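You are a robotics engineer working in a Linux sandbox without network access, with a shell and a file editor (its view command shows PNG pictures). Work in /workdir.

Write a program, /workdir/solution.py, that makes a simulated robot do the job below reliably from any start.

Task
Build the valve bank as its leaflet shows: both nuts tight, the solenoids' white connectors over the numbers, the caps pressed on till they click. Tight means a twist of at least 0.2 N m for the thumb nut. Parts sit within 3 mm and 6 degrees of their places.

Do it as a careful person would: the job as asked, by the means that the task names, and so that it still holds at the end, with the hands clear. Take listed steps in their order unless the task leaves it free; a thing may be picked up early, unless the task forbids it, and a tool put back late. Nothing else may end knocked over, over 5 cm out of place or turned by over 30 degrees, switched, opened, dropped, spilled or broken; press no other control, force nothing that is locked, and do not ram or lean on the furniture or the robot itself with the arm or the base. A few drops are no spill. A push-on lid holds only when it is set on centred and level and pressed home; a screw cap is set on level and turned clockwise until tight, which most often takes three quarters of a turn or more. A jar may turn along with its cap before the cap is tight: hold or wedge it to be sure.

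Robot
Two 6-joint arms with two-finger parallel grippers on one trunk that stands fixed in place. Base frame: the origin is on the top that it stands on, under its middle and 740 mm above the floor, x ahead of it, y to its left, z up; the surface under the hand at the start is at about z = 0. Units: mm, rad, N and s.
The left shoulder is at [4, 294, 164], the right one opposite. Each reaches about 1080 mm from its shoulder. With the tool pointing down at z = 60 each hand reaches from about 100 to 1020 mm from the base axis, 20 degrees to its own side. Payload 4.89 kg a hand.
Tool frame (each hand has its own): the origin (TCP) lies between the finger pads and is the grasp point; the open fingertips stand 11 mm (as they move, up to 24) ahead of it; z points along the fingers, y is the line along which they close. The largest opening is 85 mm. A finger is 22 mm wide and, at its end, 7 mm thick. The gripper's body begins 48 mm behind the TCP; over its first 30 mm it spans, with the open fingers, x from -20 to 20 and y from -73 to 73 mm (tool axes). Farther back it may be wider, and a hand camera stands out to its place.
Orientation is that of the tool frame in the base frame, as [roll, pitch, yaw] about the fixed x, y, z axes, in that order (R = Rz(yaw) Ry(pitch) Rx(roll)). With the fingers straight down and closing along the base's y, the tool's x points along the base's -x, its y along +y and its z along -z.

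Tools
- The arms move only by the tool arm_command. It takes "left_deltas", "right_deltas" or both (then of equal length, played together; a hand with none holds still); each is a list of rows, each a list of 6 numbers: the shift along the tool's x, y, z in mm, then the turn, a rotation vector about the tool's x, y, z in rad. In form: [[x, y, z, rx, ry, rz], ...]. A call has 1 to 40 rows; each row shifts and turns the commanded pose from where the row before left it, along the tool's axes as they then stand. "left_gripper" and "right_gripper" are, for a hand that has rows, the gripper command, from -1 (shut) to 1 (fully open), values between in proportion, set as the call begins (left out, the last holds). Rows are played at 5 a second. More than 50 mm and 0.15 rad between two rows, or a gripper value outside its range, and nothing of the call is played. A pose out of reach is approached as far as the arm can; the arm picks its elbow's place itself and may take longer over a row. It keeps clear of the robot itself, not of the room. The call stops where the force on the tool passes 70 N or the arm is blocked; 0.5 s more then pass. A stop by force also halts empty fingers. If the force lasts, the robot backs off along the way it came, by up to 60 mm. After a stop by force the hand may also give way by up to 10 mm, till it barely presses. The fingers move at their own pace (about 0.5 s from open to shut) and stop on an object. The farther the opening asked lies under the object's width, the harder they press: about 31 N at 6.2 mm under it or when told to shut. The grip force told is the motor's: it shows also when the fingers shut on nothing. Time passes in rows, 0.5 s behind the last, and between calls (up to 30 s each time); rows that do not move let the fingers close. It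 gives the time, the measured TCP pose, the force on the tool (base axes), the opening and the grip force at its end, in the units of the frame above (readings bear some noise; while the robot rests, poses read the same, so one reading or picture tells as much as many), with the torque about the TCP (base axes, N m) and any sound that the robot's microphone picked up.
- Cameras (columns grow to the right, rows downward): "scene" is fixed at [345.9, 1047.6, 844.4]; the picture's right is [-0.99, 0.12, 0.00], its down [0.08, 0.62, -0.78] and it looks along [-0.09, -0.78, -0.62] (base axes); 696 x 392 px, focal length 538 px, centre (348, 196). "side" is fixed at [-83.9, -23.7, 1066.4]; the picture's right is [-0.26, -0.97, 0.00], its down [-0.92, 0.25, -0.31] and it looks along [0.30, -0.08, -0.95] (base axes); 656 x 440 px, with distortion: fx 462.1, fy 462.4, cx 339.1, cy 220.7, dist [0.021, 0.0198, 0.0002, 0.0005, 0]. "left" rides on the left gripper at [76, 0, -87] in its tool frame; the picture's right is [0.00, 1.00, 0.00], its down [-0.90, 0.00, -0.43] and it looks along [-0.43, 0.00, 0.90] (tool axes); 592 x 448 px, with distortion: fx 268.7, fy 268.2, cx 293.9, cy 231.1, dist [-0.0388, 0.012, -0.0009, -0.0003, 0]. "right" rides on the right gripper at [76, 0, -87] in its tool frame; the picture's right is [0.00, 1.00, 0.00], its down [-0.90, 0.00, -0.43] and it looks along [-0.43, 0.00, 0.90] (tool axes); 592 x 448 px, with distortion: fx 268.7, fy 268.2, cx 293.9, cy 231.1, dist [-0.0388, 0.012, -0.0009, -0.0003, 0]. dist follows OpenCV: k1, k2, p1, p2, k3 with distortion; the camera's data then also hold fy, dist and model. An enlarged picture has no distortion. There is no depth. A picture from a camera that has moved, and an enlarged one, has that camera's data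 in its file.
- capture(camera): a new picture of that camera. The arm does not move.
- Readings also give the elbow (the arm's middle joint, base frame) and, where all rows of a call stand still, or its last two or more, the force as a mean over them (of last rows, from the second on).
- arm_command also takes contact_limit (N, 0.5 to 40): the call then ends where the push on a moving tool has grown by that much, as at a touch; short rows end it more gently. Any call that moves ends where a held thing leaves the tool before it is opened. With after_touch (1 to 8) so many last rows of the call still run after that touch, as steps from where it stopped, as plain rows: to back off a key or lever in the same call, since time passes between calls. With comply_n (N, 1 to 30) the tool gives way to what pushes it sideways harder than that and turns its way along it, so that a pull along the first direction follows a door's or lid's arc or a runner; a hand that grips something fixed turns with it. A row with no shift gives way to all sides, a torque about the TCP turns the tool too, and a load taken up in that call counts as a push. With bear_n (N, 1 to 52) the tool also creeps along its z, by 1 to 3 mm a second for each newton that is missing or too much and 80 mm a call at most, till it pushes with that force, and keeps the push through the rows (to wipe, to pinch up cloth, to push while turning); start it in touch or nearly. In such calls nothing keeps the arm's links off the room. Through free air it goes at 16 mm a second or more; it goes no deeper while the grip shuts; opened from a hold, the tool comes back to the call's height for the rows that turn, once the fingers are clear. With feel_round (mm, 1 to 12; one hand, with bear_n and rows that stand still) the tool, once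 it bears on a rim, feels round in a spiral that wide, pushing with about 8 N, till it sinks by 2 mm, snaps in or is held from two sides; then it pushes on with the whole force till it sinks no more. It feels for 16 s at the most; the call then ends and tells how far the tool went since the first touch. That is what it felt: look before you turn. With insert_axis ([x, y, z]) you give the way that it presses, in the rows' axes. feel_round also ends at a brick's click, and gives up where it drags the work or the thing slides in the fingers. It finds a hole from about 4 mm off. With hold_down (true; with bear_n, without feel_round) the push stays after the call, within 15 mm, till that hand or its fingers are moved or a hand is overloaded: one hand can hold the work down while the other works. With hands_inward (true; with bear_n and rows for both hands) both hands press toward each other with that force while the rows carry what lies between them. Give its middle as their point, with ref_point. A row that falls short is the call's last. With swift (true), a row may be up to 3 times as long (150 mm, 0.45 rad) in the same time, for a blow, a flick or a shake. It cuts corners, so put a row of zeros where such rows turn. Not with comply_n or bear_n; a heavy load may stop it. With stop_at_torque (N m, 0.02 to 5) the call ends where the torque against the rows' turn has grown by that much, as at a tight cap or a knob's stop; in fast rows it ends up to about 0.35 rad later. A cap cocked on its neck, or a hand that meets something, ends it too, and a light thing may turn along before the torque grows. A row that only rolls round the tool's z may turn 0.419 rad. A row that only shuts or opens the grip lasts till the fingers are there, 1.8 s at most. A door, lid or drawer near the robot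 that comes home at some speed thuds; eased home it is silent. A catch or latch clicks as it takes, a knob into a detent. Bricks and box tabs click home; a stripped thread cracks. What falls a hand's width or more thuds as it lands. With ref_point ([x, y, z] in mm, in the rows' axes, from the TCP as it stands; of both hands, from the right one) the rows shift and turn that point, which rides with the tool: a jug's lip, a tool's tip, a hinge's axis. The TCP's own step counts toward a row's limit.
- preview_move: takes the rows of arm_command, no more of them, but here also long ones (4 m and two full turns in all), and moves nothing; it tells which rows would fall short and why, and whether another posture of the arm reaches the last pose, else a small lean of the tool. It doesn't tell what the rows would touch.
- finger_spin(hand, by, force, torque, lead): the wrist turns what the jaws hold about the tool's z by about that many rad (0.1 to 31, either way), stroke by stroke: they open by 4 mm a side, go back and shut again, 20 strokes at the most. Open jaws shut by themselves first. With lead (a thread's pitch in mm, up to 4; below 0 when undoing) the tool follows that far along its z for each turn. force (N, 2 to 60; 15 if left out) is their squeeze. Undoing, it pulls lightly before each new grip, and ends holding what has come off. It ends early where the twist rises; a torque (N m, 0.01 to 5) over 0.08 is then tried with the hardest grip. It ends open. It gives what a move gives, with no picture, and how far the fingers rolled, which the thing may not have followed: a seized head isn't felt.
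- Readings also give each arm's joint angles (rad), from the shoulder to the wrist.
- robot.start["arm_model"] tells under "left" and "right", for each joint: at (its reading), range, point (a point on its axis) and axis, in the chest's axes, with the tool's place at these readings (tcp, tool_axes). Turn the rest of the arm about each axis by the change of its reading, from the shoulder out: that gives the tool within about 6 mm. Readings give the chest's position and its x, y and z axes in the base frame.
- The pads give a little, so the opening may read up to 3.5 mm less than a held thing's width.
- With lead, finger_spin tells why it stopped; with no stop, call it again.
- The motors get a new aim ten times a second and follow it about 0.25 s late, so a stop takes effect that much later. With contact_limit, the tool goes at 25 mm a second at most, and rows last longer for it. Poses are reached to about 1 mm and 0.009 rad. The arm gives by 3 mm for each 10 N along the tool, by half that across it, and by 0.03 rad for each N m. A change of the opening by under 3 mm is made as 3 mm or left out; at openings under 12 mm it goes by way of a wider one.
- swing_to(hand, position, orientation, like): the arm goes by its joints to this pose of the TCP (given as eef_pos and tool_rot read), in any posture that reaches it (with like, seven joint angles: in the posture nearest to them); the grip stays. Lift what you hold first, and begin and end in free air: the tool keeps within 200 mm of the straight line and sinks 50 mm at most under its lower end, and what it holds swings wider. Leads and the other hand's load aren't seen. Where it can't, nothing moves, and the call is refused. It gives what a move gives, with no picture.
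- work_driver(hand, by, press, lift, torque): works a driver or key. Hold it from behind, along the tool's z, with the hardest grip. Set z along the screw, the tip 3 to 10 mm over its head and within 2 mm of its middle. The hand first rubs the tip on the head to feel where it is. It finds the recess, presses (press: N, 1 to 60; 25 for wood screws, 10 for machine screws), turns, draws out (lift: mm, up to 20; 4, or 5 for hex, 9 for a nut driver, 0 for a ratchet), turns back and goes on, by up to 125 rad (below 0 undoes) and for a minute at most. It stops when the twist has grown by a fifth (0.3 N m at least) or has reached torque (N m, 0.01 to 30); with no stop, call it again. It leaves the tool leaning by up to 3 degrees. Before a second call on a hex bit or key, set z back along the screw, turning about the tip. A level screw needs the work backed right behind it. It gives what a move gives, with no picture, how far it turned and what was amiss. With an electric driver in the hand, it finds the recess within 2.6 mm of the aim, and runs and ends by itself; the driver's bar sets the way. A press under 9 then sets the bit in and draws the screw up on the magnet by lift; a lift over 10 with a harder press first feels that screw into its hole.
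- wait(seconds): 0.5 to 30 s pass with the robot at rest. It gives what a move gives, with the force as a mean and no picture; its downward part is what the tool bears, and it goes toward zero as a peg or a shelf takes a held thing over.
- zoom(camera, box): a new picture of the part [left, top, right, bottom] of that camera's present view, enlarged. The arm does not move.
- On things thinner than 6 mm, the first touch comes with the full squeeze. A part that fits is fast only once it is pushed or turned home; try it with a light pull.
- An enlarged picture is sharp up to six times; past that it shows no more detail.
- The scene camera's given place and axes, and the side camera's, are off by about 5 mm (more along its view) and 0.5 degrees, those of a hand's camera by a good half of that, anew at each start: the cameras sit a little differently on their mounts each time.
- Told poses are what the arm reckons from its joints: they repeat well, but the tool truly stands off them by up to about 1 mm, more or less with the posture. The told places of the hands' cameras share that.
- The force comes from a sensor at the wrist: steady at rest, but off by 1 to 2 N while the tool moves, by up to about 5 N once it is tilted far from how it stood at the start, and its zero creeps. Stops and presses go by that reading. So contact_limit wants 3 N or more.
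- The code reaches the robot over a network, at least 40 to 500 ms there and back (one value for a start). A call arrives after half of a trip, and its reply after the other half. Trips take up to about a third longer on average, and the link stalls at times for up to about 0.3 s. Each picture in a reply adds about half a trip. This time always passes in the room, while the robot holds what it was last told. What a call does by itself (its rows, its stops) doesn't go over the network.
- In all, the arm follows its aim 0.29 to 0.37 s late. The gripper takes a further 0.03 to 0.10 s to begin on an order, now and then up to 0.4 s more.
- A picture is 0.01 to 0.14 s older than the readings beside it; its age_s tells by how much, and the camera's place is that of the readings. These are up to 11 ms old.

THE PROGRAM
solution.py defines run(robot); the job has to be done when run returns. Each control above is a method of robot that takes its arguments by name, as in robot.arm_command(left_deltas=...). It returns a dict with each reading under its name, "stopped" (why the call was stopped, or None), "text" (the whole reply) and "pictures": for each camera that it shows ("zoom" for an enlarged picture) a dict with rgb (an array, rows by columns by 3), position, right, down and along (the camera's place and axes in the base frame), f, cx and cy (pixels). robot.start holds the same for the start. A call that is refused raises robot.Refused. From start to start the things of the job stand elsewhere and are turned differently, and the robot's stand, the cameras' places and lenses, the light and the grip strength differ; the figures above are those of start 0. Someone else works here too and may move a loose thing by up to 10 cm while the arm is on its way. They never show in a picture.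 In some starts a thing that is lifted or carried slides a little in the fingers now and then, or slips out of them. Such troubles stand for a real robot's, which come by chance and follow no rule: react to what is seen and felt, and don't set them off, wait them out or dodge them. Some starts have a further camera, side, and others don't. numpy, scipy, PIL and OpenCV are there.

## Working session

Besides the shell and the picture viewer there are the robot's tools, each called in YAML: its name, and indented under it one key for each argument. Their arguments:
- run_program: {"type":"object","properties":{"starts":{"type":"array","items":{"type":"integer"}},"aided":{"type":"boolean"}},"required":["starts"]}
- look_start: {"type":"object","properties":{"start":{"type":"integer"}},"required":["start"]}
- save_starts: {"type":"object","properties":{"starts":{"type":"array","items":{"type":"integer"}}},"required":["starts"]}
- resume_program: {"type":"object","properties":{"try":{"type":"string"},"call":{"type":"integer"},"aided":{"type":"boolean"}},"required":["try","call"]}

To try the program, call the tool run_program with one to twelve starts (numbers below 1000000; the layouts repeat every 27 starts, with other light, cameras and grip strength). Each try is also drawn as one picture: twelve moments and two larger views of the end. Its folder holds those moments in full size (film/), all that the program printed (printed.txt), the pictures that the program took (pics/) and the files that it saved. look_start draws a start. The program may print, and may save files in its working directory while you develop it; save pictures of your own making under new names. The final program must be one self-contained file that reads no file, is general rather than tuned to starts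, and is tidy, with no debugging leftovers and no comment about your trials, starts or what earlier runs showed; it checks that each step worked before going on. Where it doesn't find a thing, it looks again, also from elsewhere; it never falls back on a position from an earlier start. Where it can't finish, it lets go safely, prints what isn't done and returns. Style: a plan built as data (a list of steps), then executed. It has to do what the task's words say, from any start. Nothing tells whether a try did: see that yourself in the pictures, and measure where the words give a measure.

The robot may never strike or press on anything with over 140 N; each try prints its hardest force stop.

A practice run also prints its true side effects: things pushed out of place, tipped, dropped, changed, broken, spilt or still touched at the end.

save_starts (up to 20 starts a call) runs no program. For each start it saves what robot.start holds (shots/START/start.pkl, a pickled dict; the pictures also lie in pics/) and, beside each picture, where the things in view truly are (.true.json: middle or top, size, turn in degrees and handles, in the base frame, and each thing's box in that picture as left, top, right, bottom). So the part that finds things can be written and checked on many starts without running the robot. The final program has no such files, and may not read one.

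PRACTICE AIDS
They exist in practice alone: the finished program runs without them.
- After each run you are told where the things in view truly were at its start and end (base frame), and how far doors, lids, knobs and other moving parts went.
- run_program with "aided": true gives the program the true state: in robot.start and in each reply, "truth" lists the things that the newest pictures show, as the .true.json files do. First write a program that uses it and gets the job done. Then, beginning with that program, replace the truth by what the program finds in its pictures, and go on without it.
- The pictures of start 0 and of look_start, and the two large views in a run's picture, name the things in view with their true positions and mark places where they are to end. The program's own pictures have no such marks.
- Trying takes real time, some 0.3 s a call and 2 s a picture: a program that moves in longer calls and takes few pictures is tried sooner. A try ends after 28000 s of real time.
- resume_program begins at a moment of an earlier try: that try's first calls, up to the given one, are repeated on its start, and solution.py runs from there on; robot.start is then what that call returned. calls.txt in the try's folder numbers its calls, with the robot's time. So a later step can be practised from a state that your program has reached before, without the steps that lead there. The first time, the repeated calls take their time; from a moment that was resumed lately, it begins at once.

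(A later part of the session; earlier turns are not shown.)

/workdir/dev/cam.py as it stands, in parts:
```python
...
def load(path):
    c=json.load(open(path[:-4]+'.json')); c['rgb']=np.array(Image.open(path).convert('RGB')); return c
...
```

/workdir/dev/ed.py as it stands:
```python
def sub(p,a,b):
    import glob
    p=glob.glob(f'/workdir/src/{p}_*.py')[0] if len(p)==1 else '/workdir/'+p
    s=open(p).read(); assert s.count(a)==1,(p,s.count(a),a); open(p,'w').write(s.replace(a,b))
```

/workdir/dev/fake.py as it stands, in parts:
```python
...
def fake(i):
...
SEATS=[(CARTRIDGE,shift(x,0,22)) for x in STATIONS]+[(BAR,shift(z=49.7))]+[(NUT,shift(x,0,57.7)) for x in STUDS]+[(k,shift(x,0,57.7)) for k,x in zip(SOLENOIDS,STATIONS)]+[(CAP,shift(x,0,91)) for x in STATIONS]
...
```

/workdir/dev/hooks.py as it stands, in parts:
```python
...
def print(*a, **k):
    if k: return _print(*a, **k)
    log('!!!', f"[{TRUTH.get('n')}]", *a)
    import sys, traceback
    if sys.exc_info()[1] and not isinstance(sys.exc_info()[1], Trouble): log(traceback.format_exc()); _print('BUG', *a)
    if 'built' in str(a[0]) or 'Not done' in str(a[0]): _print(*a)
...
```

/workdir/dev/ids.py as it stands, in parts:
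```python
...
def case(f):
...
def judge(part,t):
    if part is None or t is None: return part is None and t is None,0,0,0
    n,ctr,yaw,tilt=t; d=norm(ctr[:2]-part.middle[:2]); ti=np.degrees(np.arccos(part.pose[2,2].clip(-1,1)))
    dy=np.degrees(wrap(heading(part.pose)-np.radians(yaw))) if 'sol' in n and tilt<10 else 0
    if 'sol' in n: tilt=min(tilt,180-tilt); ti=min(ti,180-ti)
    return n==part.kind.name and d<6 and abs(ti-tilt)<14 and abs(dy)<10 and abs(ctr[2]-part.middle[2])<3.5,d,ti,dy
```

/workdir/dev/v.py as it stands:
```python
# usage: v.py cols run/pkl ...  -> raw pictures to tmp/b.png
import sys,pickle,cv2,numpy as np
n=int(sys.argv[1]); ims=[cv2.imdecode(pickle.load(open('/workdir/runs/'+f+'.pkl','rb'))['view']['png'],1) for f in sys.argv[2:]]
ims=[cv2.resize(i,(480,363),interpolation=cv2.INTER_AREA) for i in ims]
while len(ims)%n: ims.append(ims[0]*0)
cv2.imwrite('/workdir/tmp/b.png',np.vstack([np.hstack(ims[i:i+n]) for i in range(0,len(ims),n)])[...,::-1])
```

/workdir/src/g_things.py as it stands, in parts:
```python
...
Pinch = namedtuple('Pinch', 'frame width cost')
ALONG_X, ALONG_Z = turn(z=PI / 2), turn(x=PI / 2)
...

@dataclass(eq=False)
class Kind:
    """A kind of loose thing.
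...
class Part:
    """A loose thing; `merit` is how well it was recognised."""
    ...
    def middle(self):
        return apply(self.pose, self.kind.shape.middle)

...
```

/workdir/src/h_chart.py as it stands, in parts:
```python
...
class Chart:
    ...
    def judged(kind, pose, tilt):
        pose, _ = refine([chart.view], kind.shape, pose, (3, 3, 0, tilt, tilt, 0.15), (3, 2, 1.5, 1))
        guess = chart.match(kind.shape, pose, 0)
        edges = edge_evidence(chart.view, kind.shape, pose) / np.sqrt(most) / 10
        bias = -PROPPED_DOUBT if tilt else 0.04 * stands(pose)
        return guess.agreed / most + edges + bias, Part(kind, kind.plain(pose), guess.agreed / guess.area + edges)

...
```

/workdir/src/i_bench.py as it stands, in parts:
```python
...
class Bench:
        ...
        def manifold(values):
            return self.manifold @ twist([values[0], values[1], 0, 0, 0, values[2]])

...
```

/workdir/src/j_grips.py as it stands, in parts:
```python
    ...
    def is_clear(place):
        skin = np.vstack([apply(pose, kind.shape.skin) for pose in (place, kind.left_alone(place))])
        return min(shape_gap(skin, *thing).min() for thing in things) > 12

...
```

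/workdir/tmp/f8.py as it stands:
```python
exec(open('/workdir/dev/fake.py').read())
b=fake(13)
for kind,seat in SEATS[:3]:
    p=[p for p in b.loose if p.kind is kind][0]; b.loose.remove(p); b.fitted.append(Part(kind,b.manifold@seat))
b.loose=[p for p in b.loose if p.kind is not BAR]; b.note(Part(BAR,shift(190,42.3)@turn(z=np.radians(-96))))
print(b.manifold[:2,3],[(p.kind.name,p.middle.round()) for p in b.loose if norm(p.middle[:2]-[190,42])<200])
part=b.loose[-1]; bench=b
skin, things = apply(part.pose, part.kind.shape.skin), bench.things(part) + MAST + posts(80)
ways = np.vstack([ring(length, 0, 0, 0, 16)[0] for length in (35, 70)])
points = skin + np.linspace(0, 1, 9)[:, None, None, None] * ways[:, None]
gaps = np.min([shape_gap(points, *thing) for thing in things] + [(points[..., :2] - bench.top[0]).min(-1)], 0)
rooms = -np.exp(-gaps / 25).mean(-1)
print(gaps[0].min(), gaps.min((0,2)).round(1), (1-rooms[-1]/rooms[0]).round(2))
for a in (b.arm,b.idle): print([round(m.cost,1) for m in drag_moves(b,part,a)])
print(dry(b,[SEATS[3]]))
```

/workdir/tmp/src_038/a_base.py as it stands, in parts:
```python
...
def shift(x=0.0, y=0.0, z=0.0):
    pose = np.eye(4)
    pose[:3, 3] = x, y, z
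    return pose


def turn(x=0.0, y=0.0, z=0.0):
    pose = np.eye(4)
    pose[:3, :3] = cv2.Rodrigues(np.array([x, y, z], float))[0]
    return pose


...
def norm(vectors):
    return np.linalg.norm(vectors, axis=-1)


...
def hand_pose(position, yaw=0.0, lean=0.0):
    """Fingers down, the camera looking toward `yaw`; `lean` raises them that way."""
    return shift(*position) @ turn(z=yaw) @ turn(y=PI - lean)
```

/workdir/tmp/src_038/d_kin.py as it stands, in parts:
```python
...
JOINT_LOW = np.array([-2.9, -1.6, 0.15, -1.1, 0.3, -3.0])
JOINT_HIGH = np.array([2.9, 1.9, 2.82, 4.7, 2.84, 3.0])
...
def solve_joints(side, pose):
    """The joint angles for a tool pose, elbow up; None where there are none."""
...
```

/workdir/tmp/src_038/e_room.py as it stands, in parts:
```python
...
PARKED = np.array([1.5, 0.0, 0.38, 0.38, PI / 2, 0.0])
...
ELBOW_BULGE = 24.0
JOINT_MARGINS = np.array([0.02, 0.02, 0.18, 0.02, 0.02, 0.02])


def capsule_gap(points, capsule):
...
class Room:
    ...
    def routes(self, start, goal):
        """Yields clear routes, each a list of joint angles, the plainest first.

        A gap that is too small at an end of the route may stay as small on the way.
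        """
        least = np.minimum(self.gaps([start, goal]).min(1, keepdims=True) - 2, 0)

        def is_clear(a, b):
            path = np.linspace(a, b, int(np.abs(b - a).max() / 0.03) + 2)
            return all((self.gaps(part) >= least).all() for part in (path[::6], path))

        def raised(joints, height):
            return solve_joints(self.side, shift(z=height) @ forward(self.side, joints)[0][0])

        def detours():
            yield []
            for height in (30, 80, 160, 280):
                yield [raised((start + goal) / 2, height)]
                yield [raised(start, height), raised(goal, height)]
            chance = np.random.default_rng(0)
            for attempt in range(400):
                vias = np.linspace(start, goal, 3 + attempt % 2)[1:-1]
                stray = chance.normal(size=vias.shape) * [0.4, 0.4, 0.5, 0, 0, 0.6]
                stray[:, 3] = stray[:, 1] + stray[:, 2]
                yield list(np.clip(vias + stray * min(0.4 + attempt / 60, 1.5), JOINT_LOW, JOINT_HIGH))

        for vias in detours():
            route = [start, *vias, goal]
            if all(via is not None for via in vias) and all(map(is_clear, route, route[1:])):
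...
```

View /workdir/tmp/b.png

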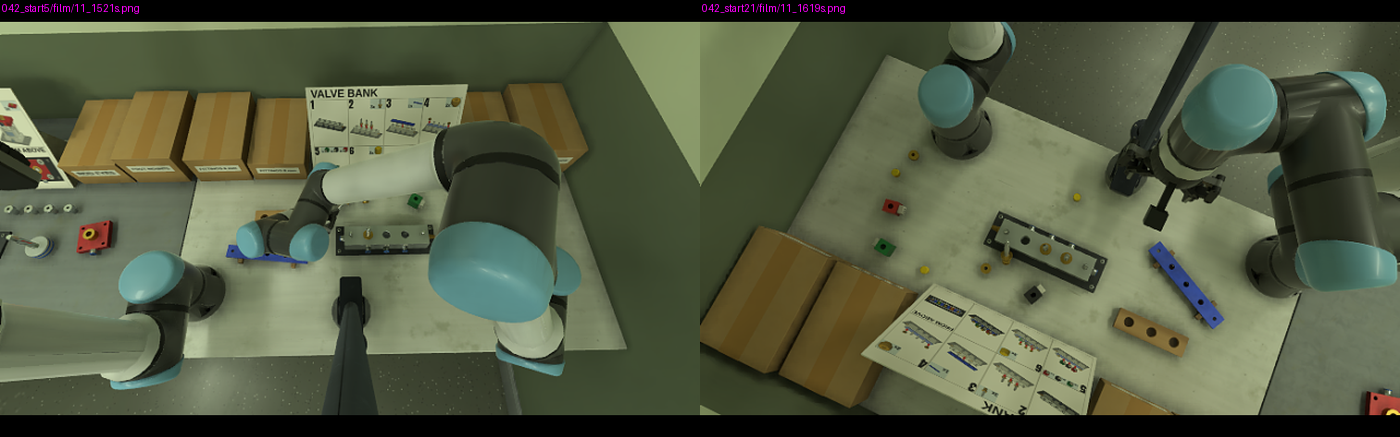

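```bash
cd /workdir; python3 dev/v.py 3 042_start5/id078 042_start5/id079 042_start5/id080 042_start21/id120 042_start21/id121 042_start21/id122; sed -n 1,158p src/h_chart.py
```

```text
# ---------------------------------------------------------------- finding things

# Hues (degrees) once the bench's own colour is divided out.
HUES = {'red': (-20, 15), 'tan': (15, 36.5), 'brass': (36.5, 46.7), 'yellow': (46.7, 65),
        'green': (110, 165), 'blue': (218, 255)}
# A gleam can make brass look yellow, and the reverse.
KINDRED = {'brass': ('brass', 'yellow'), 'yellow': ('brass', 'yellow')}
LEAST_SATURATION, BLACK_LEVEL = 0.3, 0.5
CHART_CELLS, LEAST_MERIT, SURE_MERIT, PROPPED_DOUBT = 800, 0.7, 1.2, 0.22
Guess = namedtuple('Guess', 'agreed area pose')
agreed = attrgetter('agreed')


def kindred(colour):
    return KINDRED.get(colour, (colour,))


def disc(radius):
    size = 2 * int(round(radius)) + 1
    return cv2.getStructuringElement(cv2.MORPH_ELLIPSE, (size, size))


def fill(canvas, cells, value):
    corners = cv2.convexHull(np.clip(cells * 16, -1e6, 1e6).astype(np.int32))
    cv2.fillConvexPoly(canvas, corners, value, shift=4)


class Chart:
    """A picture laid flat on the bench, with a mask for each colour.

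    The colours of the view's screens, the things already known, are left out of the masks.
    `blind` marks where they, or the picture's border, may hide something.
    """

    def __init__(self, view, bench, white=None):
        self.view, self.eye = view, view.eye
        middle = view.on_level(view.size / 2, 0)
        self.cell = 0.9 * norm(middle - self.eye) / view.focal[0]
        self.origin = middle[:2] - self.cell * CHART_CELLS / 2
        steps = np.arange(CHART_CELLS) * self.cell
        self.x, self.y = np.meshgrid(self.origin[0] + steps, self.origin[1] + steps)
        pixels = view.project(np.dstack([self.x, self.y, 0 * self.x]))
        outside = ~view.inside(pixels)
        self.blind = outside | self.shadow(view.screens, 2)
        bare = (~self.blind & (bench[0, 0] < self.x) & (self.x < bench[1, 0])
                & (bench[0, 1] < self.y) & (self.y < bench[1, 1]))
        rgb = view.sample(pixels) + 6
        if white is None:
            white = np.median(rgb[bare] if bare.sum() > 500 else rgb[~outside], axis=0)
        self.white = white
        hue, saturation, self.light = cv2.split(cv2.cvtColor(rgb / white, cv2.COLOR_RGB2HSV))
        hue = (hue + 30) % 360 - 30
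        self.masks = {colour: (low < hue) & (hue <= high) & (saturation > LEAST_SATURATION) & ~outside
                      for colour, (low, high) in HUES.items()}
        # Black plastic is a little bluer than the bench, a shadow a little warmer.
        bluish = (rgb[..., 2] / white[2]) / (rgb[..., 1] / white[1]) - 1
        self.masks['black'] = (self.light < BLACK_LEVEL + np.minimum(1.5 * bluish, 0.1)) & (saturation < 0.4) & bare
        self.erase(view.screens)

    def erase(self, things):
        """Takes the things' colours out of the masks."""
        self.agreements = {}
        for colour, mask in self.masks.items():
            mask &= ~self.shadow(things, 4, None if colour == 'black' else ('any', *kindred(colour)))

    def mask(self, colours):
        return np.any([self.masks[colour] for colour in colours], axis=0)

    def cells(self, points):
        """Where points show in the chart."""
        reach = self.eye[2] / np.maximum(self.eye[2] - points[..., 2:], 1.0)
        return (self.eye[:2] + (points[..., :2] - self.eye[:2]) * reach - self.origin) / self.cell

    def point(self, cell, z):
        """The point at height z that shows in a cell."""
        out = self.origin + np.asarray(cell) * self.cell - self.eye[:2]
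        return np.r_[self.eye[:2] + out * (1 - z / self.eye[2]), z]

    def shadow(self, things, margin, colours=None):
        """The cells that the things' solids, or those of some colours, cover."""
        canvas = np.zeros((CHART_CELLS, CHART_CELLS), np.uint8)
        for shape, pose in things:
            for solid, hull in zip(shape.solids, shape.hulls):
                points = apply(pose, hull)
                if (colours is None or solid.colour in colours) and points[:, 2].min() < self.eye[2]:
                    fill(canvas, self.cells(points), 1)
        return cv2.dilate(canvas, disc(margin / self.cell)) > 0

    def blobs(self, colours, width, least_area):
        """The middle cells of the patches of some colours that are so wide, the largest first."""
        mask = cv2.morphologyEx(self.mask(colours).astype(np.uint8), cv2.MORPH_OPEN,
                                disc(width / 2 / self.cell))
        _, _, stats, middles = cv2.connectedComponentsWithStats(mask)
        areas = stats[1:, cv2.CC_STAT_AREA] * self.cell ** 2
        return [middles[k + 1] for k in np.argsort(-areas) if areas[k] > least_area]

    def has(self, colours, cell):
        """Whether the masks of some colours still have something round a cell."""
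        (left, top), (right, bottom) = (np.maximum(cell + way * 8 / self.cell, 0).astype(int) for way in (-1, 1))
        return self.mask(colours)[top:bottom, left:right].mean() > 0.2

    def agreement(self, colour):
        """What each cell says for a solid of a colour; for a grey one it can only speak against."""
        if colour not in self.agreements:
            if colour in self.masks:
                covered = self.blind | self.mask(self.masks)
                votes = np.select([self.masks[colour], self.mask(kindred(colour)), covered], [1, 0.4, -0.2], -1)
            else:
                votes = -0.5 * self.mask(HUES)
            self.agreements[colour] = votes.astype(np.float32)
        return self.agreements[colour]

    def match(self, shape, pose, reach):
        """Slides a shape over the bench to where its colours agree best with the chart.

        `agreed` is the area (mm2) that agrees less that which doesn't, `area` its coloured area.
        """
        hulls = [self.cells(apply(pose, hull)) for hull in shape.hulls]
        low, high = np.vstack(hulls).min(0), np.vstack(hulls).max(0)
        slack = int(reach / self.cell) + 1
        low, high = np.floor(low).astype(int), np.ceil(high).astype(int) + 1
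        if (high - low).max() > 2 * CHART_CELLS:
            return Guess(0.0, 1.0, pose)
        drawn = np.zeros((high - low)[::-1], np.uint8)
        colours = [solid.colour for solid in shape.solids]
        for index in shape.far_to_near(apply(inverse(pose), self.eye)):
            fill(drawn, hulls[index] - low, colours.index(colours[index]) + 1)
        scores = sum(cv2.matchTemplate(window(self.agreement(colour), low - slack, high + slack),
                                       (drawn == colours.index(colour) + 1).astype(np.float32),
                                       cv2.TM_CCORR) for colour in set(colours))
        _, best, _, place = cv2.minMaxLoc(scores)
        z = apply(pose, shape.middle)[2]
        slide = (np.array(place) - slack) * self.cell * (1 - z / self.eye[2])
        coloured = np.isin(drawn, [k + 1 for k, colour in enumerate(colours) if colour in self.masks])
        return Guess(best * self.cell ** 2, (coloured.sum() + 1) * self.cell ** 2, shift(*slide) @ pose)

    def align(self, shape, guess, step):
        """Betters a guess that is turned off by up to a step, as far as the shape's size calls for."""
        while step * shape.radius > 5:
            step /= 2
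            poses = [shape.moved(guess.pose, [0, 0, 0, 0, 0, way * step]) for way in (-1, 1)]
            guess = max([guess] + [self.match(shape, pose, 12) for pose in poses], key=agreed)
        return guess

    def shows(self, shape, pose):
        """Near 1 where the shape's colours are there, near -1 where they are seen to be missing."""
        guess = self.match(shape, pose, 3)
        return guess.agreed / guess.area

    def placed(self, shape, pose, colour, cell):
        """The pose, shifted over the bench till the shape's solids of a colour show in a cell."""
        points = np.vstack([hull for solid, hull in zip(shape.solids, shape.hulls)
                            if solid.colour == colour])
        anchor = apply(pose, (points.min(0) + points.max(0)) / 2)
        return shift(*(self.point(cell, anchor[2]) - anchor)) @ pose
```

View /workdir/tmp/b.png

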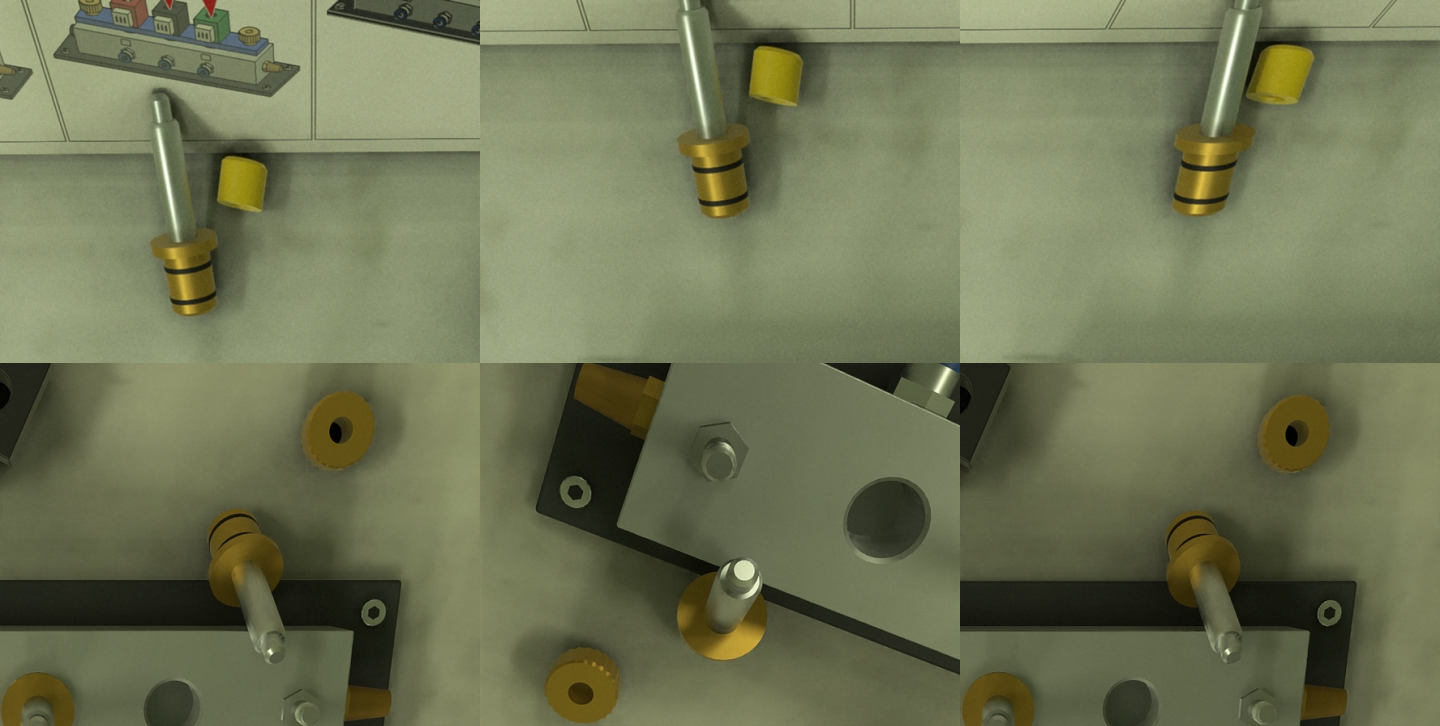

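```bash
cd /workdir; cp -r src tmp/src_042; cat tmp/i1.py; cat dev/ids.py; python3 - <<'E'
import sys; sys.path.insert(0,'dev')
from ed import sub
sub('h','''def identify(chart, cell, options, expected=()):
    """The part that best explains a patch of colour, of the (kind, level) options; or None.

    Where no resting pose is convincing, propped ones are tried, and those of the expected parts.
    """
    guesses = []
    for kind, level in options:
        for attitude in kind.attitudes:
''','''def best_guesses(chart, cell, options, attitudes_of):
    """The poses in which the (kind, level) options best cover a patch of colour, with their kinds."""
    guesses = []
    for kind, level in options:
        for attitude in attitudes_of(kind):
''')
sub('h','''    guesses.sort(key=lambda each: -each[0].agreed)
    most =''','''    return sorted(guesses, key=lambda each: -each[0].agreed)


def identify(chart, cell, options, expected=()):
    """The part that best explains a patch of colour, of the (kind, level) options; or None.

    Where no resting pose is convincing, propped ones are tried, and those of the expected parts.
    """
    guesses = best_guesses(chart, cell, options, attrgetter('attitudes'))
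    most =''')
sub('h','''        found += [judged(part.kind, part.pose, 0.15) for part in expected]
''','''        found += [judged(part.kind, part.pose, 0.15) for part in expected]
        found += [judged(kind, guess.pose, 0.15)
                  for guess, kind in best_guesses(chart, cell, options, attrgetter('leanings'))[:10]]
''')
sub('g','''    toppling: np.ndarray = None
''','''    toppling: np.ndarray = None
    leanings: tuple = ()
''')
sub('g','''and either face may be up.
''','''and either face may be up.
    `leanings` are attitudes that it can only keep against something else.
''')
sub('g','''Pinch(shift(z=38.5) @ ALONG_Z, 77, 5)))''','''Pinch(shift(z=38.5) @ ALONG_Z, 77, 5)),
                 leanings=tuple(turn(y=tilt) for tilt in (0.4, 0.6, 0.8, 1.0, 1.2)))''')
sub('j','''    gains = np.where(gaps.min((0, 2)) > min(gaps[0].min(), 2) - 1.5, 1 - rooms[-1] / rooms[0], 0)
''','''    rubs = np.maximum(min(gaps[0].min(), 2) - 1.5 - gaps.min(2), 0).mean(0)
    gains = 1 - rooms[-1] / rooms[0] - rubs / 6
''')
E
python3 tmp/f8.py | tail -3
```

```text
exec(open('/workdir/dev/ids.py').read())
LEAST_MERIT=-9
F=sorted(glob.glob(sys.argv[2])); k=int(sys.argv[1]); R=[]; t0=time.time()
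for f in F[k::2]:
    c,cell,opts,t=case(f); p=identify(c,cell,opts); j=judge(p,t)
    if not j[0] and opts[0][0].colour!='tan': print(f[5:],round(c.eye[2]),t and (t[0],t[3]),'->',p and (p.kind.name,p.middle.round(),round(float(p.merit),2)),np.round(j[1:]))
    elif p: R.append((p.kind.name,p.merit,j[1],c.eye[2]))
for n in KN:
    x=np.array([r[1:] for r in R if r[0]==n])
    if len(x): print(n,len(x),'merit',np.percentile(x[:,0],[0,10,50]),'err near',x[x[:,2]<300,1].max(initial=0).round(1),'far',x[:,1].max().round(1))
print(len(R),time.time()-t0)
exec(open('/workdir/dev/sv.py').read())
import pickle,re
KN={k.name:k for k in KINDS}
TN={'valve cartridge':'cartridge','solenoid cap':'cap','cartridge rack':'rack'}
def undump(d):
    v=View.__new__(View); v.rgb=cv2.imdecode(d['png'],1)
    for k in('told','pose','focal','centre','lens'): setattr(v,k,d[k])
    v.size=np.array(v.rgb.shape[1::-1]); v.smooth=cv2.GaussianBlur(v.rgb.astype(np.float32),(0,0),.8)
    v.screens=[(Shape([{'Box':Box,'Rod':Rod}[n](*x) for n,x in sol]),p) for sol,p in d['screens']]
    return v
def case(f):
    d=pickle.load(open(f,'rb')); v=undump(d['view']); c=Chart(v,d['top'],d['white'])
    colour=KN[d['options'][0][0]].colour; cs=kindred(colour); p=c.point(d['cell'],12)
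    opts=[(k,l) for k in KINDS if k.colour in cs for l in sorted({l for n,l in d['options']})]
    v.screens=[(sh,P) for sh,P in v.screens if not(sh.solids[0].colour in cs and sh.radius<130 and sh.solids[0].colour!='any' and len(sh.solids)<5 and norm(apply(P,sh.middle)[:2]-p[:2])<40)]; c=Chart(v,d['top'],d['white'])
    bl=c.blobs(cs,5,80); cell=min(bl,key=lambda x:norm(x-d['cell'])) if bl else d['cell']
    T=[(TN.get(t['name'],t['name']),np.array(t['centre']),t['yaw'],t['tilt']) for t in d['truth'] or []]
    T=[t for t in T if t[0] in KN and KN[t[0]].colour in cs]
    t=min(T,key=lambda t:norm(t[1][:2]-p[:2])) if T else None
    if t and norm(t[1][:2]-p[:2])>(45 if colour not in('blue','tan') else 120): t=None
    return c,cell,opts,t
def judge(part,t):
    if part is None or t is None: return part is None and t is None,0,0,0
    n,ctr,yaw,tilt=t; d=norm(ctr[:2]-part.middle[:2]); ti=np.degrees(np.arccos(part.pose[2,2].clip(-1,1)))
    dy=np.degrees(wrap(heading(part.pose)-np.radians(yaw))) if 'sol' in n and tilt<10 else 0
    if 'sol' in n: tilt=min(tilt,180-tilt); ti=min(ti,180-ti)
    return n==part.kind.name and d<6 and abs(ti-tilt)<14 and abs(dy)<10 and abs(ctr[2]-part.middle[2])<3.5,d,ti,dy
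[np.float64(6.1), np.float64(6.1), np.float64(6.5), np.float64(5.9)]
[np.float64(6.2), np.float64(6.2), np.float64(6.6), np.float64(6.0)]
['[cla 6 w0 lean 0.00>0.00 up 1.0 [141.  -7.] 17s]', 'cla12*']
```

```bash
cd /workdir; cat > tmp/i5.py <<'E'
exec(open('/workdir/dev/ids.py').read())
LEAST_MERIT=-9
for f in sys.argv[1:]:
    t0=time.time(); c,cell,opts,t=case('runs/'+f+'.pkl'); p=identify(c,cell,opts); j=judge(p,t)
    print(f,t,'->',p and (p.kind.name,p.middle.round(),round(float(p.merit),2)),np.round(j[1:]),round(time.time()-t0,1))
E
python3 tmp/i5.py 042_start5/id078 042_start5/id079 042_start5/id080 042_start21/id120 042_start21/id121 042_start21/id122 042_start21/id123
```

```text
042_start5/id078 ('cap', array([370., -73.,   9.]), 80.0, 90) -> ('cartridge', array([361., -53.,  16.]), 0.49) [22. 80.  0.] 3.3
042_start5/id079 ('cartridge', array([360., -47.,  22.]), 16.0, 71) -> ('cartridge', array([362., -46.,  22.]), 1.4) [ 2. 71.  0.] 3.5
042_start5/id080 ('cartridge', array([360., -47.,  22.]), 16.0, 71) -> ('cartridge', array([362., -46.,  22.]), 1.44) [ 2. 71.  0.] 3.3
042_start21/id120 ('cartridge', array([ 295., -184.,   37.]), 141.0, 34) -> ('cartridge', array([ 294., -183.,   37.]), 1.72) [ 1. 33.  0.] 3.6
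042_start21/id121 ('cartridge', array([ 295., -184.,   37.]), 141.0, 34) -> ('cartridge', array([ 295., -184.,   37.]), 1.86) [ 0. 34.  0.] 4.6
042_start21/id122 ('cartridge', array([ 295., -184.,   37.]), 141.0, 34) -> ('cartridge', array([ 295., -183.,   37.]), 1.7) [ 1. 33.  0.] 3.5
042_start21/id123 ('cartridge', array([ 295., -184.,   37.]), 141.0, 34) -> ('cartridge', array([ 294., -157.,   12.]), 0.94) [ 27. 101.   0.] 3.8
```

```bash
cd /workdir; ls runs/032_*/id*.pkl | wc -l; (timeout 560 python3 tmp/i1.py 0 'runs/032_start[12][0-4]/id*.pkl' > tmp/o0.txt 2>&1 &); timeout 560 python3 tmp/i1.py 1 'runs/032_start[12][0-4]/id*.pkl' > tmp/o1.txt 2>&1; sleep 5; cat tmp/o0.txt tmp/o1.txt | cut -c1-170
```

```text
437
clamp bar 12 merit [1.14 1.21 1.38] err near 2.2 far 2.8
rack 5 merit [1.17 1.19 1.22] err near 0.0 far 0.0
bar rest 3 merit [1.12 1.12 1.12] err near 0.0 far 1.8
cartridge 25 merit [1.45 1.48 1.6 ] err near 1.7 far 3.9
thumb nut 23 merit [1.15 1.18 1.44] err near 1.8 far 4.9
cap 33 merit [1.16 1.18 1.23] err near 2.3 far 3.3
red solenoid 10 merit [0.99 1.29 1.37] err near 1.3 far 3.4
black solenoid 12 merit [1.31 1.33 1.36] err near 1.4 far 2.7
green solenoid 6 merit [1.06 1.13 1.24] err near 0.6 far 2.9
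129 239.38302969932556
```

```bash
cd /workdir; cat tmp/o0.txt | cut -c1-170; cat > tmp/f9.py <<'E'
exec(open('/workdir/dev/fake.py').read())
import pickle
b=fake(3)
for kind,seat in SEATS[:7]:
    p=[p for p in b.loose if p.kind is kind][0]; b.loose.remove(p); b.fitted.append(Part(kind,b.manifold@seat))
for f in ('id117','near118','id120'):
    tool=pickle.load(open(f'/workdir/runs/042_start3/{f}.pkl','rb'))['tool']
    q=solve_joints(-1,tool); print(f,tool[:3,3].round(),tool[:3,2].round(2),q.round(2))
    room=b.room(b.arm,56,floor=100,finger_margin=10,body_margin=15)
    print(room.gaps([q]).ravel().round())
    for goal in (PARKED,solve_joints(-1,hand_pose((330,-250,140)))):
        t=time.time(); print([len(r) for r in itertools.islice(room.routes(q,goal),6)],time.time()-t)
E
python3 tmp/f9.py; cat src/d_kin.py | sed -n 1,89p
```

```text
032_start24/id025.pkl 261 ('cartridge', 0) -> ('cartridge', array([299., -53.,  38.]), 1.12) [3. 0. 0.]
clamp bar 11 merit [1.18 1.31 1.36] err near 1.1 far 3.4
rack 7 merit [1.15 1.15 1.22] err near 0.0 far 112.2
bar rest 2 merit [1.1  1.11 1.14] err near 0.0 far 0.0
cartridge 21 merit [1.43 1.56 1.62] err near 2.0 far 4.1
thumb nut 31 merit [1.16 1.18 1.45] err near 1.7 far 2.9
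cap 26 merit [1.18 1.19 1.23] err near 2.0 far 3.2
red solenoid 12 merit [1.27 1.28 1.32] err near 1.8 far 2.4
black solenoid 6 merit [1.32 1.33 1.39] err near 0.7 far 2.9
green solenoid 12 merit [1.03 1.14 1.22] err near 1.2 far 1.7
128 258.79071378707886
id117 [ -29. -122.  138.] [ 0.6  -0.25 -0.76] [ 1.83 -0.01  2.18  1.69  2.11 -0.78]
[  53.   78.   31.  138.   36.  110.  709.  311.  685.  696.  726.  709.  694.  599.  558.  470.   inf  372.   inf   inf   inf   inf   inf   inf   inf   inf   inf   inf   inf   inf   inf   inf   inf
   inf   inf  162.  631.  159. 1055.   89.  453.   30.  427.  399.  438.  467.  580.  517.  437.  313.   inf  472.   inf   inf   inf   inf   inf   inf   inf   inf   inf   inf   inf   inf   inf   inf
   inf   inf   inf  155.  597.  137.  737.  292.  417.   44.  352.  342.  403.  458.  576.  523.  435.  310.  227.  243.  179.  422.  275.   inf  476.   inf   inf   inf   inf   inf   inf   inf   inf
   inf   inf   inf   inf   inf   inf   inf   inf   95.   90.  682.  484.  697.  187.  418.   47.  369.  377.  494.  535.  690.  642.  550.  422.  201.  214.  221.  414.  231.   inf  481.   inf   inf
   inf   inf   inf   inf   inf   inf   inf   inf   inf   inf   inf   inf   inf   inf   63.  174.  724.  538.  741.  151.  390.   16.  349.  358.  498.  531.  728.  692.  594.  462.  170.  183.  192.
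  385.  176.   inf  456.   inf  222.   inf   inf   inf   inf   inf   inf   inf   inf   inf   inf   inf   inf   inf   inf   45.  211.  716.  514.  727.   17.]
[] 2.176516056060791
[] 2.365785598754883
near118 [  29. -148.   63.] [ 0.59 -0.25 -0.76] [ 1.69  0.02  2.43  2.05  2.16 -0.93]
[  59.   80.   19.  131.   33.  103.  704.  306.  680.  691.  692.  680.  665.  571.  528.  438.   inf  373.   inf   inf   inf   inf   inf   inf   inf   inf   inf   inf   inf   inf   inf   inf   inf
   inf   inf  158.  632.  180. 1050.   89.  475.   86.  454.  454.  520.  541.  640.  546.  500.  391.   inf  395.   inf   inf   inf   inf   inf   inf   inf   inf   inf   inf   inf   inf   inf   inf
   inf   inf   inf  149.  600.  172.  786.  209.  411.   41.  354.  360.  456.  507.  655.  614.  519.  390.  138.  150.  114.  410.  200.   inf  398.   inf   inf   inf   inf   inf   inf   inf   inf
   inf   inf   inf   inf   inf   inf   inf   inf   53.  148.  632.  451.  723.  112.  429.   55.  396.  406.  565.  592.  770.  726.  634.  506.  152.  168.  186.  411.  163.   inf  410.   inf  197.
   inf   inf   inf   inf   inf   inf   inf   inf   inf   inf   inf   inf   inf   inf   39.  232.  667.  511.  768.   76.  406.   35.  381.  393.  571.  593.  809.  773.  676.  544.  131.  150.  156.
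  383.  124.   inf  399.  147.  145.   inf   inf   inf  166.   inf   inf   inf   inf   79.   inf   inf   inf   inf   inf   21.  268.  659.  487.  754.  -58.]
[3] 2.232388973236084
[3, 3] 2.696768045425415
id120 [  -2. -134.  139.] [ 0.46 -0.2  -0.86] [ 1.69 -0.18  2.31  1.84  2.02  2.15]
[  60.   70.   25.  142.   40.   41.  704.  306.  680.  691.  764.  755.  739.  643.  604.  517.   inf  373.   inf   inf   inf   inf   inf   inf   inf   inf   inf   inf   inf   inf   inf   inf   inf
   inf   inf  158.  632.  121. 1049.   89.  499.   97.  482.  457.  487.  507.  605.  547.  464.  344.   inf  430.   inf   inf   inf   inf   inf   inf   inf   inf   inf   inf   inf   inf   inf   inf
   inf   inf   inf  159.  590.   86.  789.  299.  425.   24.  378.  357.  406.  458.  565.  517.  426.  299.  179.  197.  149.  433.  252.   inf  434.   inf   inf   inf   inf   inf   inf   inf   inf
   inf   inf   inf   inf   inf   inf   inf   inf   inf  152.  631.  449.  721.  203.  427.   46.  376.  388.  503.  534.  704.  658.  566.  437.  179.  185.  190.  424.  209.   inf  459.   inf   inf
   inf   inf   inf   inf   inf   inf   inf   inf   inf   inf   inf   inf   inf   inf   64.  183.  708.  522.  752.  148.  399.   24.  369.  378.  507.  532.  727.  689.  592.  461.  152.  155.  162.
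  396.  159.   inf  431.  205.  199.   inf   inf   inf   inf   inf   inf   inf   inf   inf   inf   inf   inf   inf   inf   54.  248.  691.  500.  744.   17.]
[3] 2.206526041030884
[3] 2.3330330848693848

# ---------------------------------------------------------------- the robot's build

SIDES = {'left': 1, 'right': -1}
SHOULDER_HEIGHT, SHOULDER_OFFSET, ELBOW_OFFSET, WRIST_OFFSET = 164.0, 138.0, 131.0, 127.0
UPPER_ARM, FOREARM, WRIST_LINK, HAND_LENGTH = 425.0, 392.0, 100.0, 242.0
JOINT_LOW = np.array([-2.9, -1.6, 0.15, -1.1, 0.3, -3.0])
JOINT_HIGH = np.array([2.9, 1.9, 2.82, 4.7, 2.84, 3.0])
FULL_OPENING = 85.0


def arm_foot(side):
    return np.array([60.0, 420.0 * side, 0.0])


def tip_ahead(opening):
    """How far the fingertips stand ahead of the TCP: they swing on links."""
    link = 57.15
    return 24.3 - link + np.sqrt(link ** 2 - (opening / 2 - 6) ** 2)


def forward(side, joints):
    """For rows of joint angles: the tool's poses, and the links as (start, end, radius)."""
    q = np.atleast_2d(joints).T[..., None]
    out = np.hstack([np.cos(q[0]), -side * np.sin(q[0]), 0 * q[0]])
    inner = side * np.cross(out, UP)
    foot = arm_foot(side) + 0 * out
    shoulder = foot + SHOULDER_HEIGHT * UP + SHOULDER_OFFSET * inner
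    upper = np.sin(q[1]) * out + np.cos(q[1]) * UP
    elbow = shoulder + UPPER_ARM * upper - ELBOW_OFFSET * inner
    wrist = elbow + FOREARM * (np.sin(q[1] + q[2]) * out + np.cos(q[1] + q[2]) * UP)
    pitch = q[1] + q[2] - q[3]
    link = np.cos(pitch) * out - np.sin(pitch) * UP
    knee = wrist + WRIST_OFFSET * inner
    centre = knee + WRIST_LINK * link
    z = np.cos(q[4]) * inner - np.sin(q[4]) * (np.sin(pitch) * out + np.cos(pitch) * UP)
    x = side * np.sin(q[5]) * np.cross(z, link) - np.cos(q[5]) * link
    poses = np.tile(np.eye(4), (len(out), 1, 1))
    poses[:, :3] = np.stack([x, np.cross(z, x), z, centre + HAND_LENGTH * z], -1)
    links = [(foot, foot + 183 * UP, 60), (shoulder - 100 * inner, shoulder + 20 * inner, 60),
             (shoulder, shoulder + 400 * upper, 50), (elbow + 20 * inner, elbow + 140 * inner, 55),
             (elbow, wrist, 38), (wrist - 20 * inner, knee, 40),
             (knee - 10 * link, centre + 10 * link, 40), (centre - 20 * z, centre + 105 * z, 40)]
    return poses, links


def solve_joints(side, pose):
    """The joint angles for a tool pose, elbow up; None where there are none."""
    z = pose[:3, 2]
    centre = pose[:3, 3] - HAND_LENGTH * z - arm_foot(side)
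    offset = SHOULDER_OFFSET - ELBOW_OFFSET + WRIST_OFFSET
    distance = norm(centre[:2])
    if distance < offset + 20:
        return None
    bearing = np.arctan2(centre[1], centre[0]) + side * np.arcsin(offset / distance)
    out = np.array([np.cos(bearing), np.sin(bearing), 0.0])
    inner = side * np.array([out[1], -out[0], 0.0])
    pitch = np.arctan2(-z @ out, -z[2])
    reach = centre @ out - WRIST_LINK * np.cos(pitch)
    rise = centre[2] - SHOULDER_HEIGHT + WRIST_LINK * np.sin(pitch)
    cosine = (reach ** 2 + rise ** 2 - UPPER_ARM ** 2 - FOREARM ** 2) / (2 * UPPER_ARM * FOREARM)
    if abs(cosine) > 1:
        return None
    elbow = np.arccos(cosine)
    lift = np.arctan2(reach, rise) - np.arctan2(FOREARM * np.sin(elbow), UPPER_ARM + FOREARM * cosine)
    link = np.cos(pitch) * out - np.sin(pitch) * UP
    roll = np.arctan2(side * pose[:3, 0] @ np.cross(z, link), -pose[:3, 0] @ link)
    joints = np.array([wrap(-side * bearing), lift, elbow, lift + elbow - pitch,
                       np.arccos(np.clip(inner @ z, -1, 1)), roll])
    return joints if ((JOINT_LOW < joints) & (joints < JOINT_HIGH)).all() else None


def finger_balls(opening):
    """Balls (x, y, z, radius) that cover the fingers and their links, in the tool's frame."""
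    tip, half = tip_ahead(opening), opening / 2
    knuckle = np.array([0, half + 19, tip - 51, 13])
    crank = np.array([0, 51 + opening / 10, -62 - opening / 4, 13])
    one = [[x, half + 4, tip - 4, 4.5] for x in (-7, 0, 7)]
    one += [[x, half + 6, tip - back, 6.5] for x in (-5, 5) for back in (12, 22, 32)]
    one += [[x, half + 6, tip - 45, 10] for x in (-5, 5)]
    one += [knuckle + share * (crank - knuckle) for share in (0, 1 / 3, 2 / 3, 1)]
    return np.vstack([one, np.array(one) * [1, -1, 1, 1]])


HAND_BALLS = np.array(
    [[0, y, z, 21] for y in (-17, 17) for z in (-68, -88)]
    + [[*point, 14] for point in ring(25, -112, 0, 0, 8)[0]]
    + [[-44, y, z, 14] for y in (-6, 6) for z in (-93, -109)]
    + [[81, 0, -98, 20], [55, 0, -114, 9]], float)
```

```bash
cd /workdir; python3 - <<'E'
import sys; sys.path.insert(0,'dev')
from ed import sub
sub('e','''        def detours():
            yield []
            for height in (30, 80, 160, 280):
                yield [raised((start + goal) / 2, height)]
                yield [raised(start, height), raised(goal, height)]
            chance = np.random.default_rng(0)
            for attempt in range(400):
                vias = np.linspace(start, goal, 3 + attempt % 2)[1:-1]
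                stray = chance.normal(size=vias.shape) * [0.4, 0.4, 0.5, 0, 0, 0.6]
                stray[:, 3] = stray[:, 1] + stray[:, 2]
                yield list(np.clip(vias + stray * min(0.4 + attempt / 60, 1.5), JOINT_LOW, JOINT_HIGH))

        for vias in detours():
''','''        def shortened(route):
            reached = next(k for k in range(len(route) - 1, 0, -1) if k == 1 or is_clear(route[0], route[k]))
            return route if len(route) == 2 else route[:1] + (shortened(route[reached:]) if reached < len(route) - 1 else route[-1:])

        def detours():
            yield []
            for height in (30, 80, 160, 280):
                yield [raised((start + goal) / 2, height)]
                yield [raised(start, height), raised(goal, height)]
            for attempt in range(120):
                vias = np.linspace(start, goal, 3 + attempt % 2)[1:-1]
                yield [strayed(via, min(0.4 + attempt / 60, 1.5)) for via in vias]
            trees = [[start]], [[goal]]
            for tree in trees * 500:
                path = tree[CHANCE.integers(len(tree))]
                via = strayed(path[-1], 0.6)
                if is_clear(path[-1], via):
                    tree.append(path + [via])
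                    out, back = (min(each, key=lambda path: norm((path[-1] - via)[:5])) for each in trees)
                    if is_clear(out[-1], back[-1]):
                        yield out[1:] + back[:0:-1]

        for vias in detours():
''')
sub('e','''        def shortened(route):
            reached = next(k for k in range(len(route) - 1, 0, -1) if k == 1 or is_clear(route[0], route[k]))
            return route if len(route) == 2 else route[:1] + (shortened(route[reached:]) if reached < len(route) - 1 else route[-1:])

''','')
sub('e','''@dataclass
class Room:''','''def strayed(joints, scale):
    """Joint angles moved at random, but so that the hand keeps its lean."""
    stray = scale * CHANCE.normal(size=6) * [0.4, 0.4, 0.5, 0, 0, 0.6]
    stray[3] = stray[1] + stray[2]
    return np.clip(joints + stray, JOINT_LOW, JOINT_HIGH)


@dataclass
class Room:''')
sub('e','''JOINT_MARGINS = np.array([0.02, 0.02, 0.18, 0.02, 0.02, 0.02])
''','''JOINT_MARGINS = np.array([0.02, 0.02, 0.18, 0.02, 0.02, 0.02])
CHANCE = np.random.default_rng(0)
''')
sub('e','''        A gap that is too small at an end of the route may stay as small on the way.
''','''        The last resort are trees of clear paths, grown from both ends till they meet.
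        A gap that is too small at an end of the route may stay as small on the way.
''')
E
sed -i 's/    print(room.gaps.*//; s/islice(room.routes(q,goal),6)/islice(room.routes(q,goal),4)/' tmp/f9.py; python3 tmp/f9.py
```

```text
id117 [ -29. -122.  138.] [ 0.6  -0.25 -0.76] [ 1.83 -0.01  2.18  1.69  2.11 -0.78]
[6, 5, 4, 4] 1.101592779159546
[6, 8, 9, 7] 1.4184825420379639
near118 [  29. -148.   63.] [ 0.59 -0.25 -0.76] [ 1.69  0.02  2.43  2.05  2.16 -0.93]
[6, 12, 12, 11] 1.9925482273101807
[4, 4, 8, 8] 1.4799976348876953
id120 [  -2. -134.  139.] [ 0.46 -0.2  -0.86] [ 1.69 -0.18  2.31  1.84  2.02  2.15]
[3, 4, 3, 5] 0.9256718158721924
[4, 7, 6, 6] 1.4737248420715332
```

```bash
cd /workdir; python3 - <<'E'
import sys; sys.path.insert(0,'dev')
from ed import sub
sub('e','''                        yield out[1:] + back[:0:-1]
''','''                        yield taut(out + back[::-1])[1:-1]
''')
sub('e','''        def detours():
''','''        def taut(route):
            for k in range(len(route) - 2, 0, -1):
                if is_clear(route[k - 1], route[k + 1]):
                    del route[k]
            return route

        def detours():
''')
E
python3 tmp/f9.py; sed -n '/def routes/,$p' src/e_room.py; grep -E "near|TOSSED|!!!|DROP|left the tool|replan" runs/042_start10/log.txt | sed -E 's/array//; s/  +/ /g; s/\[[0-9]+\] //; s/fit \[[^]]*\]//' | cut -c1-140 | tail -45
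```

```text
id117 [ -29. -122.  138.] [ 0.6  -0.25 -0.76] [ 1.83 -0.01  2.18  1.69  2.11 -0.78]
[4, 4, 4, 4] 1.1481783390045166
[4, 4, 4, 4] 1.5030937194824219
near118 [  29. -148.   63.] [ 0.59 -0.25 -0.76] [ 1.69  0.02  2.43  2.05  2.16 -0.93]
[4, 4, 4, 4] 2.196366548538208
[4, 3, 3, 3] 1.6115126609802246
id120 [  -2. -134.  139.] [ 0.46 -0.2  -0.86] [ 1.69 -0.18  2.31  1.84  2.02  2.15]
[3, 4, 3, 4] 0.9371047019958496
[4, 4, 3, 3] 1.6080474853515625
    def routes(self, start, goal):
        """Yields clear routes, each a list of joint angles, the plainest first.

        The last resort are trees of clear paths, grown from both ends till they meet.
        A gap that is too small at an end of the route may stay as small on the way.
        """
        least = np.minimum(self.gaps([start, goal]).min(1, keepdims=True) - 2, 0)

        def is_clear(a, b):
            path = np.linspace(a, b, int(np.abs(b - a).max() / 0.03) + 2)
            return all((self.gaps(part) >= least).all() for part in (path[::6], path))

        def raised(joints, height):
            return solve_joints(self.side, shift(z=height) @ forward(self.side, joints)[0][0])

        def taut(route):
            for k in range(len(route) - 2, 0, -1):
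                if is_clear(route[k - 1], route[k + 1]):
                    del route[k]
            return route

        def detours():
            yield []
            for height in (30, 80, 160, 280):
                yield [raised((start + goal) / 2, height)]
                yield [raised(start, height), raised(goal, height)]
            for attempt in range(120):
                vias = np.linspace(start, goal, 3 + attempt % 2)[1:-1]
                yield [strayed(via, min(0.4 + attempt / 60, 1.5)) for via in vias]
            trees = [[start]], [[goal]]
            for tree in trees * 500:
                path = tree[CHANCE.integers(len(tree))]
                via = strayed(path[-1], 0.6)
                if is_clear(path[-1], via):
                    tree.append(path + [via])
                    out, back = (min(each, key=lambda path: norm((path[-1] - via)[:5])) for each in trees)
                    if is_clear(out[-1], back[-1]):
                        yield taut(out + back[::-1])[1:-1]

        for vias in detours():
            route = [start, *vias, goal]
            if all(via is not None for via in vias) and all(map(is_clear, route, route[1:])):
                yield route
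 707 === TOSSED red solenoid from [351. -91. 132.] [([326, -44, 16], -116, 0)]
 741 near047 right red solenoid w 30 lean 0.00 [331.9 -46. 0. ]  s 0.82 dz -0.0 true [-0.5 -0.6 -0. ] -116.0 0
 771 === TOSSED red solenoid from [310. -19. 155.] [([409, 24, 15], -95, 90)]
 823 near051 right red solenoid w 46 lean 0.17 relay [391.8 24.3 15. ]  s 0.86 dz -0.0 true [ 0.1 0.2 -0. ] -95.0 90
 845 stopped in row 6 (right hand): the held thing left the tool 
 845 !!! red solenoid onto station 1: the right arm was stopped: stopped in row 6 (right hand): the held thing left the tool; the commanded 
 906 near055 right red solenoid w 46 lean 0.89 relay [310.2 -0.4 18.2]  s 0.05 dz 0.0 true [ 32.3 -51.1 -1.9] 134.0 90
 906 !!! red solenoid onto station 1: the red solenoid is no longer where it was seen
 957 near058 right red solenoid w 32 lean 0.00 relay [340.3 -47. 15. ]  s 0.80 dz -0.0 true [-1.1 0.3 -0. ] 134.0 90
 1075 near061 left red solenoid w 46 lean 0.87 relay [ 386.7 -121.6 13.1]  s 0.94 dz -1.9 true [-0.1 -0.4 1.9] -45.0 90
 1165 near065 left red solenoid w 30 lean 0.00 [ 374. -398.1 -2.1]  s 0.94 dz -2.1 true [-0.8 -0.6 2.1] -45.0 0
 1196 stopped in row 10 (left hand): the held thing left the tool thud
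 1206 === TOSSED red solenoid from [ 342. -127. 205.] [([362, -196, 16], -70, 0)]
 1255 near070 left red solenoid w 30 lean 0.00 [ 368.5 -193.9 0. ]  s 0.87 dz -0.0 true [-0.8 -0.1 -0. ] -70.0 0
 1274 stopped in row 5 (left hand): the held thing left the tool 
 1274 !!! red solenoid onto station 1: the left arm was stopped: stopped in row 5 (left hand): the held thing left the tool; the commanded p
 1325 near075 left red solenoid w 30 lean 0.00 [ 371.8 -192.4 0. ]  s 0.87 dz -0.0 true [-0.1 -0.5 -0. ] -70.0 0
 1356 === TOSSED red solenoid from [ 365. -194. 126.] [([433, -320, 15], 160, 90)]
 1403 near079 left red solenoid w 32 lean 0.52 relay [ 436.7 -303.3 15. ]  s 0.90 dz -0.0 true [ 0.2 -0.1 -0. ] 160.0 90
 1506 near082 left red solenoid w 46 lean 0.70 relay [ 264.1 -270.4 13.3]  s 0.92 dz -1.7 true [-0. -0.6 1.7] 0.0 90
 1582 replan [369.52 -52.66 16. ] [370. -54. 16.] tcp [376.7 -54.9 144.4] F [-0.6, 0.3, -0.1] Tz 0.02 w 40.4 g 0.0 q5 0.74
 1608 near088 left red solenoid w 46 lean 0.87 relay [375.8 -51.9 29.4]  s 0.87 dz -2.6 true [ 0.2 -1.1 2.6] 90.0 180
 1682 near091 left red solenoid w 46 lean 0.70 relay [ 251.2 -247.8 13. ]  s 0.94 dz -2.0 true [-0.3 -0.4 2. ] 90.0 90
 1725 stopped in row 32 (left hand): the held thing left the tool 
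 1725 !!! red solenoid onto station 1: the left arm was stopped: stopped in row 32 (left hand): the held thing left the tool; the commanded 
 1769 near096 left red solenoid w 30 lean 0.00 [369.8 -38.3 0. ]  s 0.85 dz -0.0 true [ 0.1 -0.3 -0. ] -86.0 0
 1885 near103 left black solenoid w 30 lean 0.00 [120. -75.7 0. ]  s 0.83 dz -0.0 true [ 0. -0.2 -0. ] -170.0 0
 1924 === TOSSED black solenoid from [181. -44. 140.] [([187, 13, 15], 120, 90)]
 1963 near107 left black solenoid w 46 lean 0.17 relay [202.1 8.7 12.8]  s 0.90 dz -2.2 true [ 1.4 -0.1 2.2] 120.0 90
 2036 near110 left black solenoid w 46 lean 0.70 relay [ 253.3 -247.2 13. ]  s 0.91 dz -2.0 true [-0.4 0.1 2. ] -90.0 90
 2108 replan [370.94 68.93 16. ] [370. 71. 16.] tcp [369.7 71.2 142.7] F [-0.4, 0.0, 0.5] Tz 0.02 w 56.4 g 0.0 q5 2.13
 2133 near116 left black solenoid w 46 lean 0.87 relay [364.4 68.2 29.7]  s 0.96 dz -2.3 true [0.6 0.8 2.3] -90.0 180
 2207 near119 left black solenoid w 46 lean 0.70 relay [ 253.3 -248.9 13.2]  s 0.91 dz -1.8 true [-0.4 -0.2 1.8] 90.0 90
 2291 near123 left black solenoid w 46 lean 0.00 [365. 69.6 0. ]  s 0.78 dz -0.0 true [-0. -0.5 -0. ] 90.0 0
 2332 === TOSSED black solenoid from [302. 22. 155.] [([398, -37, 16], -56, 0)]
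 2374 near128 left black solenoid w 30 lean 0.00 [403.4 -32.9 -2.2]  s 0.92 dz -2.2 true [-0.4 -0.8 2.2] -56.0 0
 2404 === TOSSED black solenoid from [398. -36. 126.] [([394, -36, 16], -57, 0)]
 2444 near133 left black solenoid w 30 lean 0.00 [399.6 -31.7 -2.4]  s 0.90 dz -2.4 true [-0.5 -1.1 2.4] -57.0 0
 2471 === TOSSED black solenoid from [276. -13. 151.] [([396, -84, 15], -82, 90)]
 2506 near137 left black solenoid w 32 lean 0.00 relay [380. -86. 12.6]  s 0.93 dz -2.4 true [-1. 1.1 2.4] -82.0 90
 2577 near140 left black solenoid w 46 lean 0.70 relay [ 255. -247. 13.1]  s 0.91 dz -1.9 true [-0.1 -0.1 1.9] -90.0 90
 2648 replan [371.37 67.81 16. ] [370. 71. 16.] tcp [370.6 70.8 141.9] F [0.3, 0.1, -0.1] Tz 0.01 w 56.4 g 0.1 q5 2.12
 2675 near146 left black solenoid w 46 lean 0.87 relay [365.7 67. 29.5]  s 0.99 dz -2.5 true [0.3 1. 2.5] -90.0 180
 2695 stopped in row 12 (left hand): the held thing left the tool thud
 2695 !!! black solenoid onto station 2: the left arm was stopped: stopped in row 12 (left hand): the held thing left the tool; the commande
```

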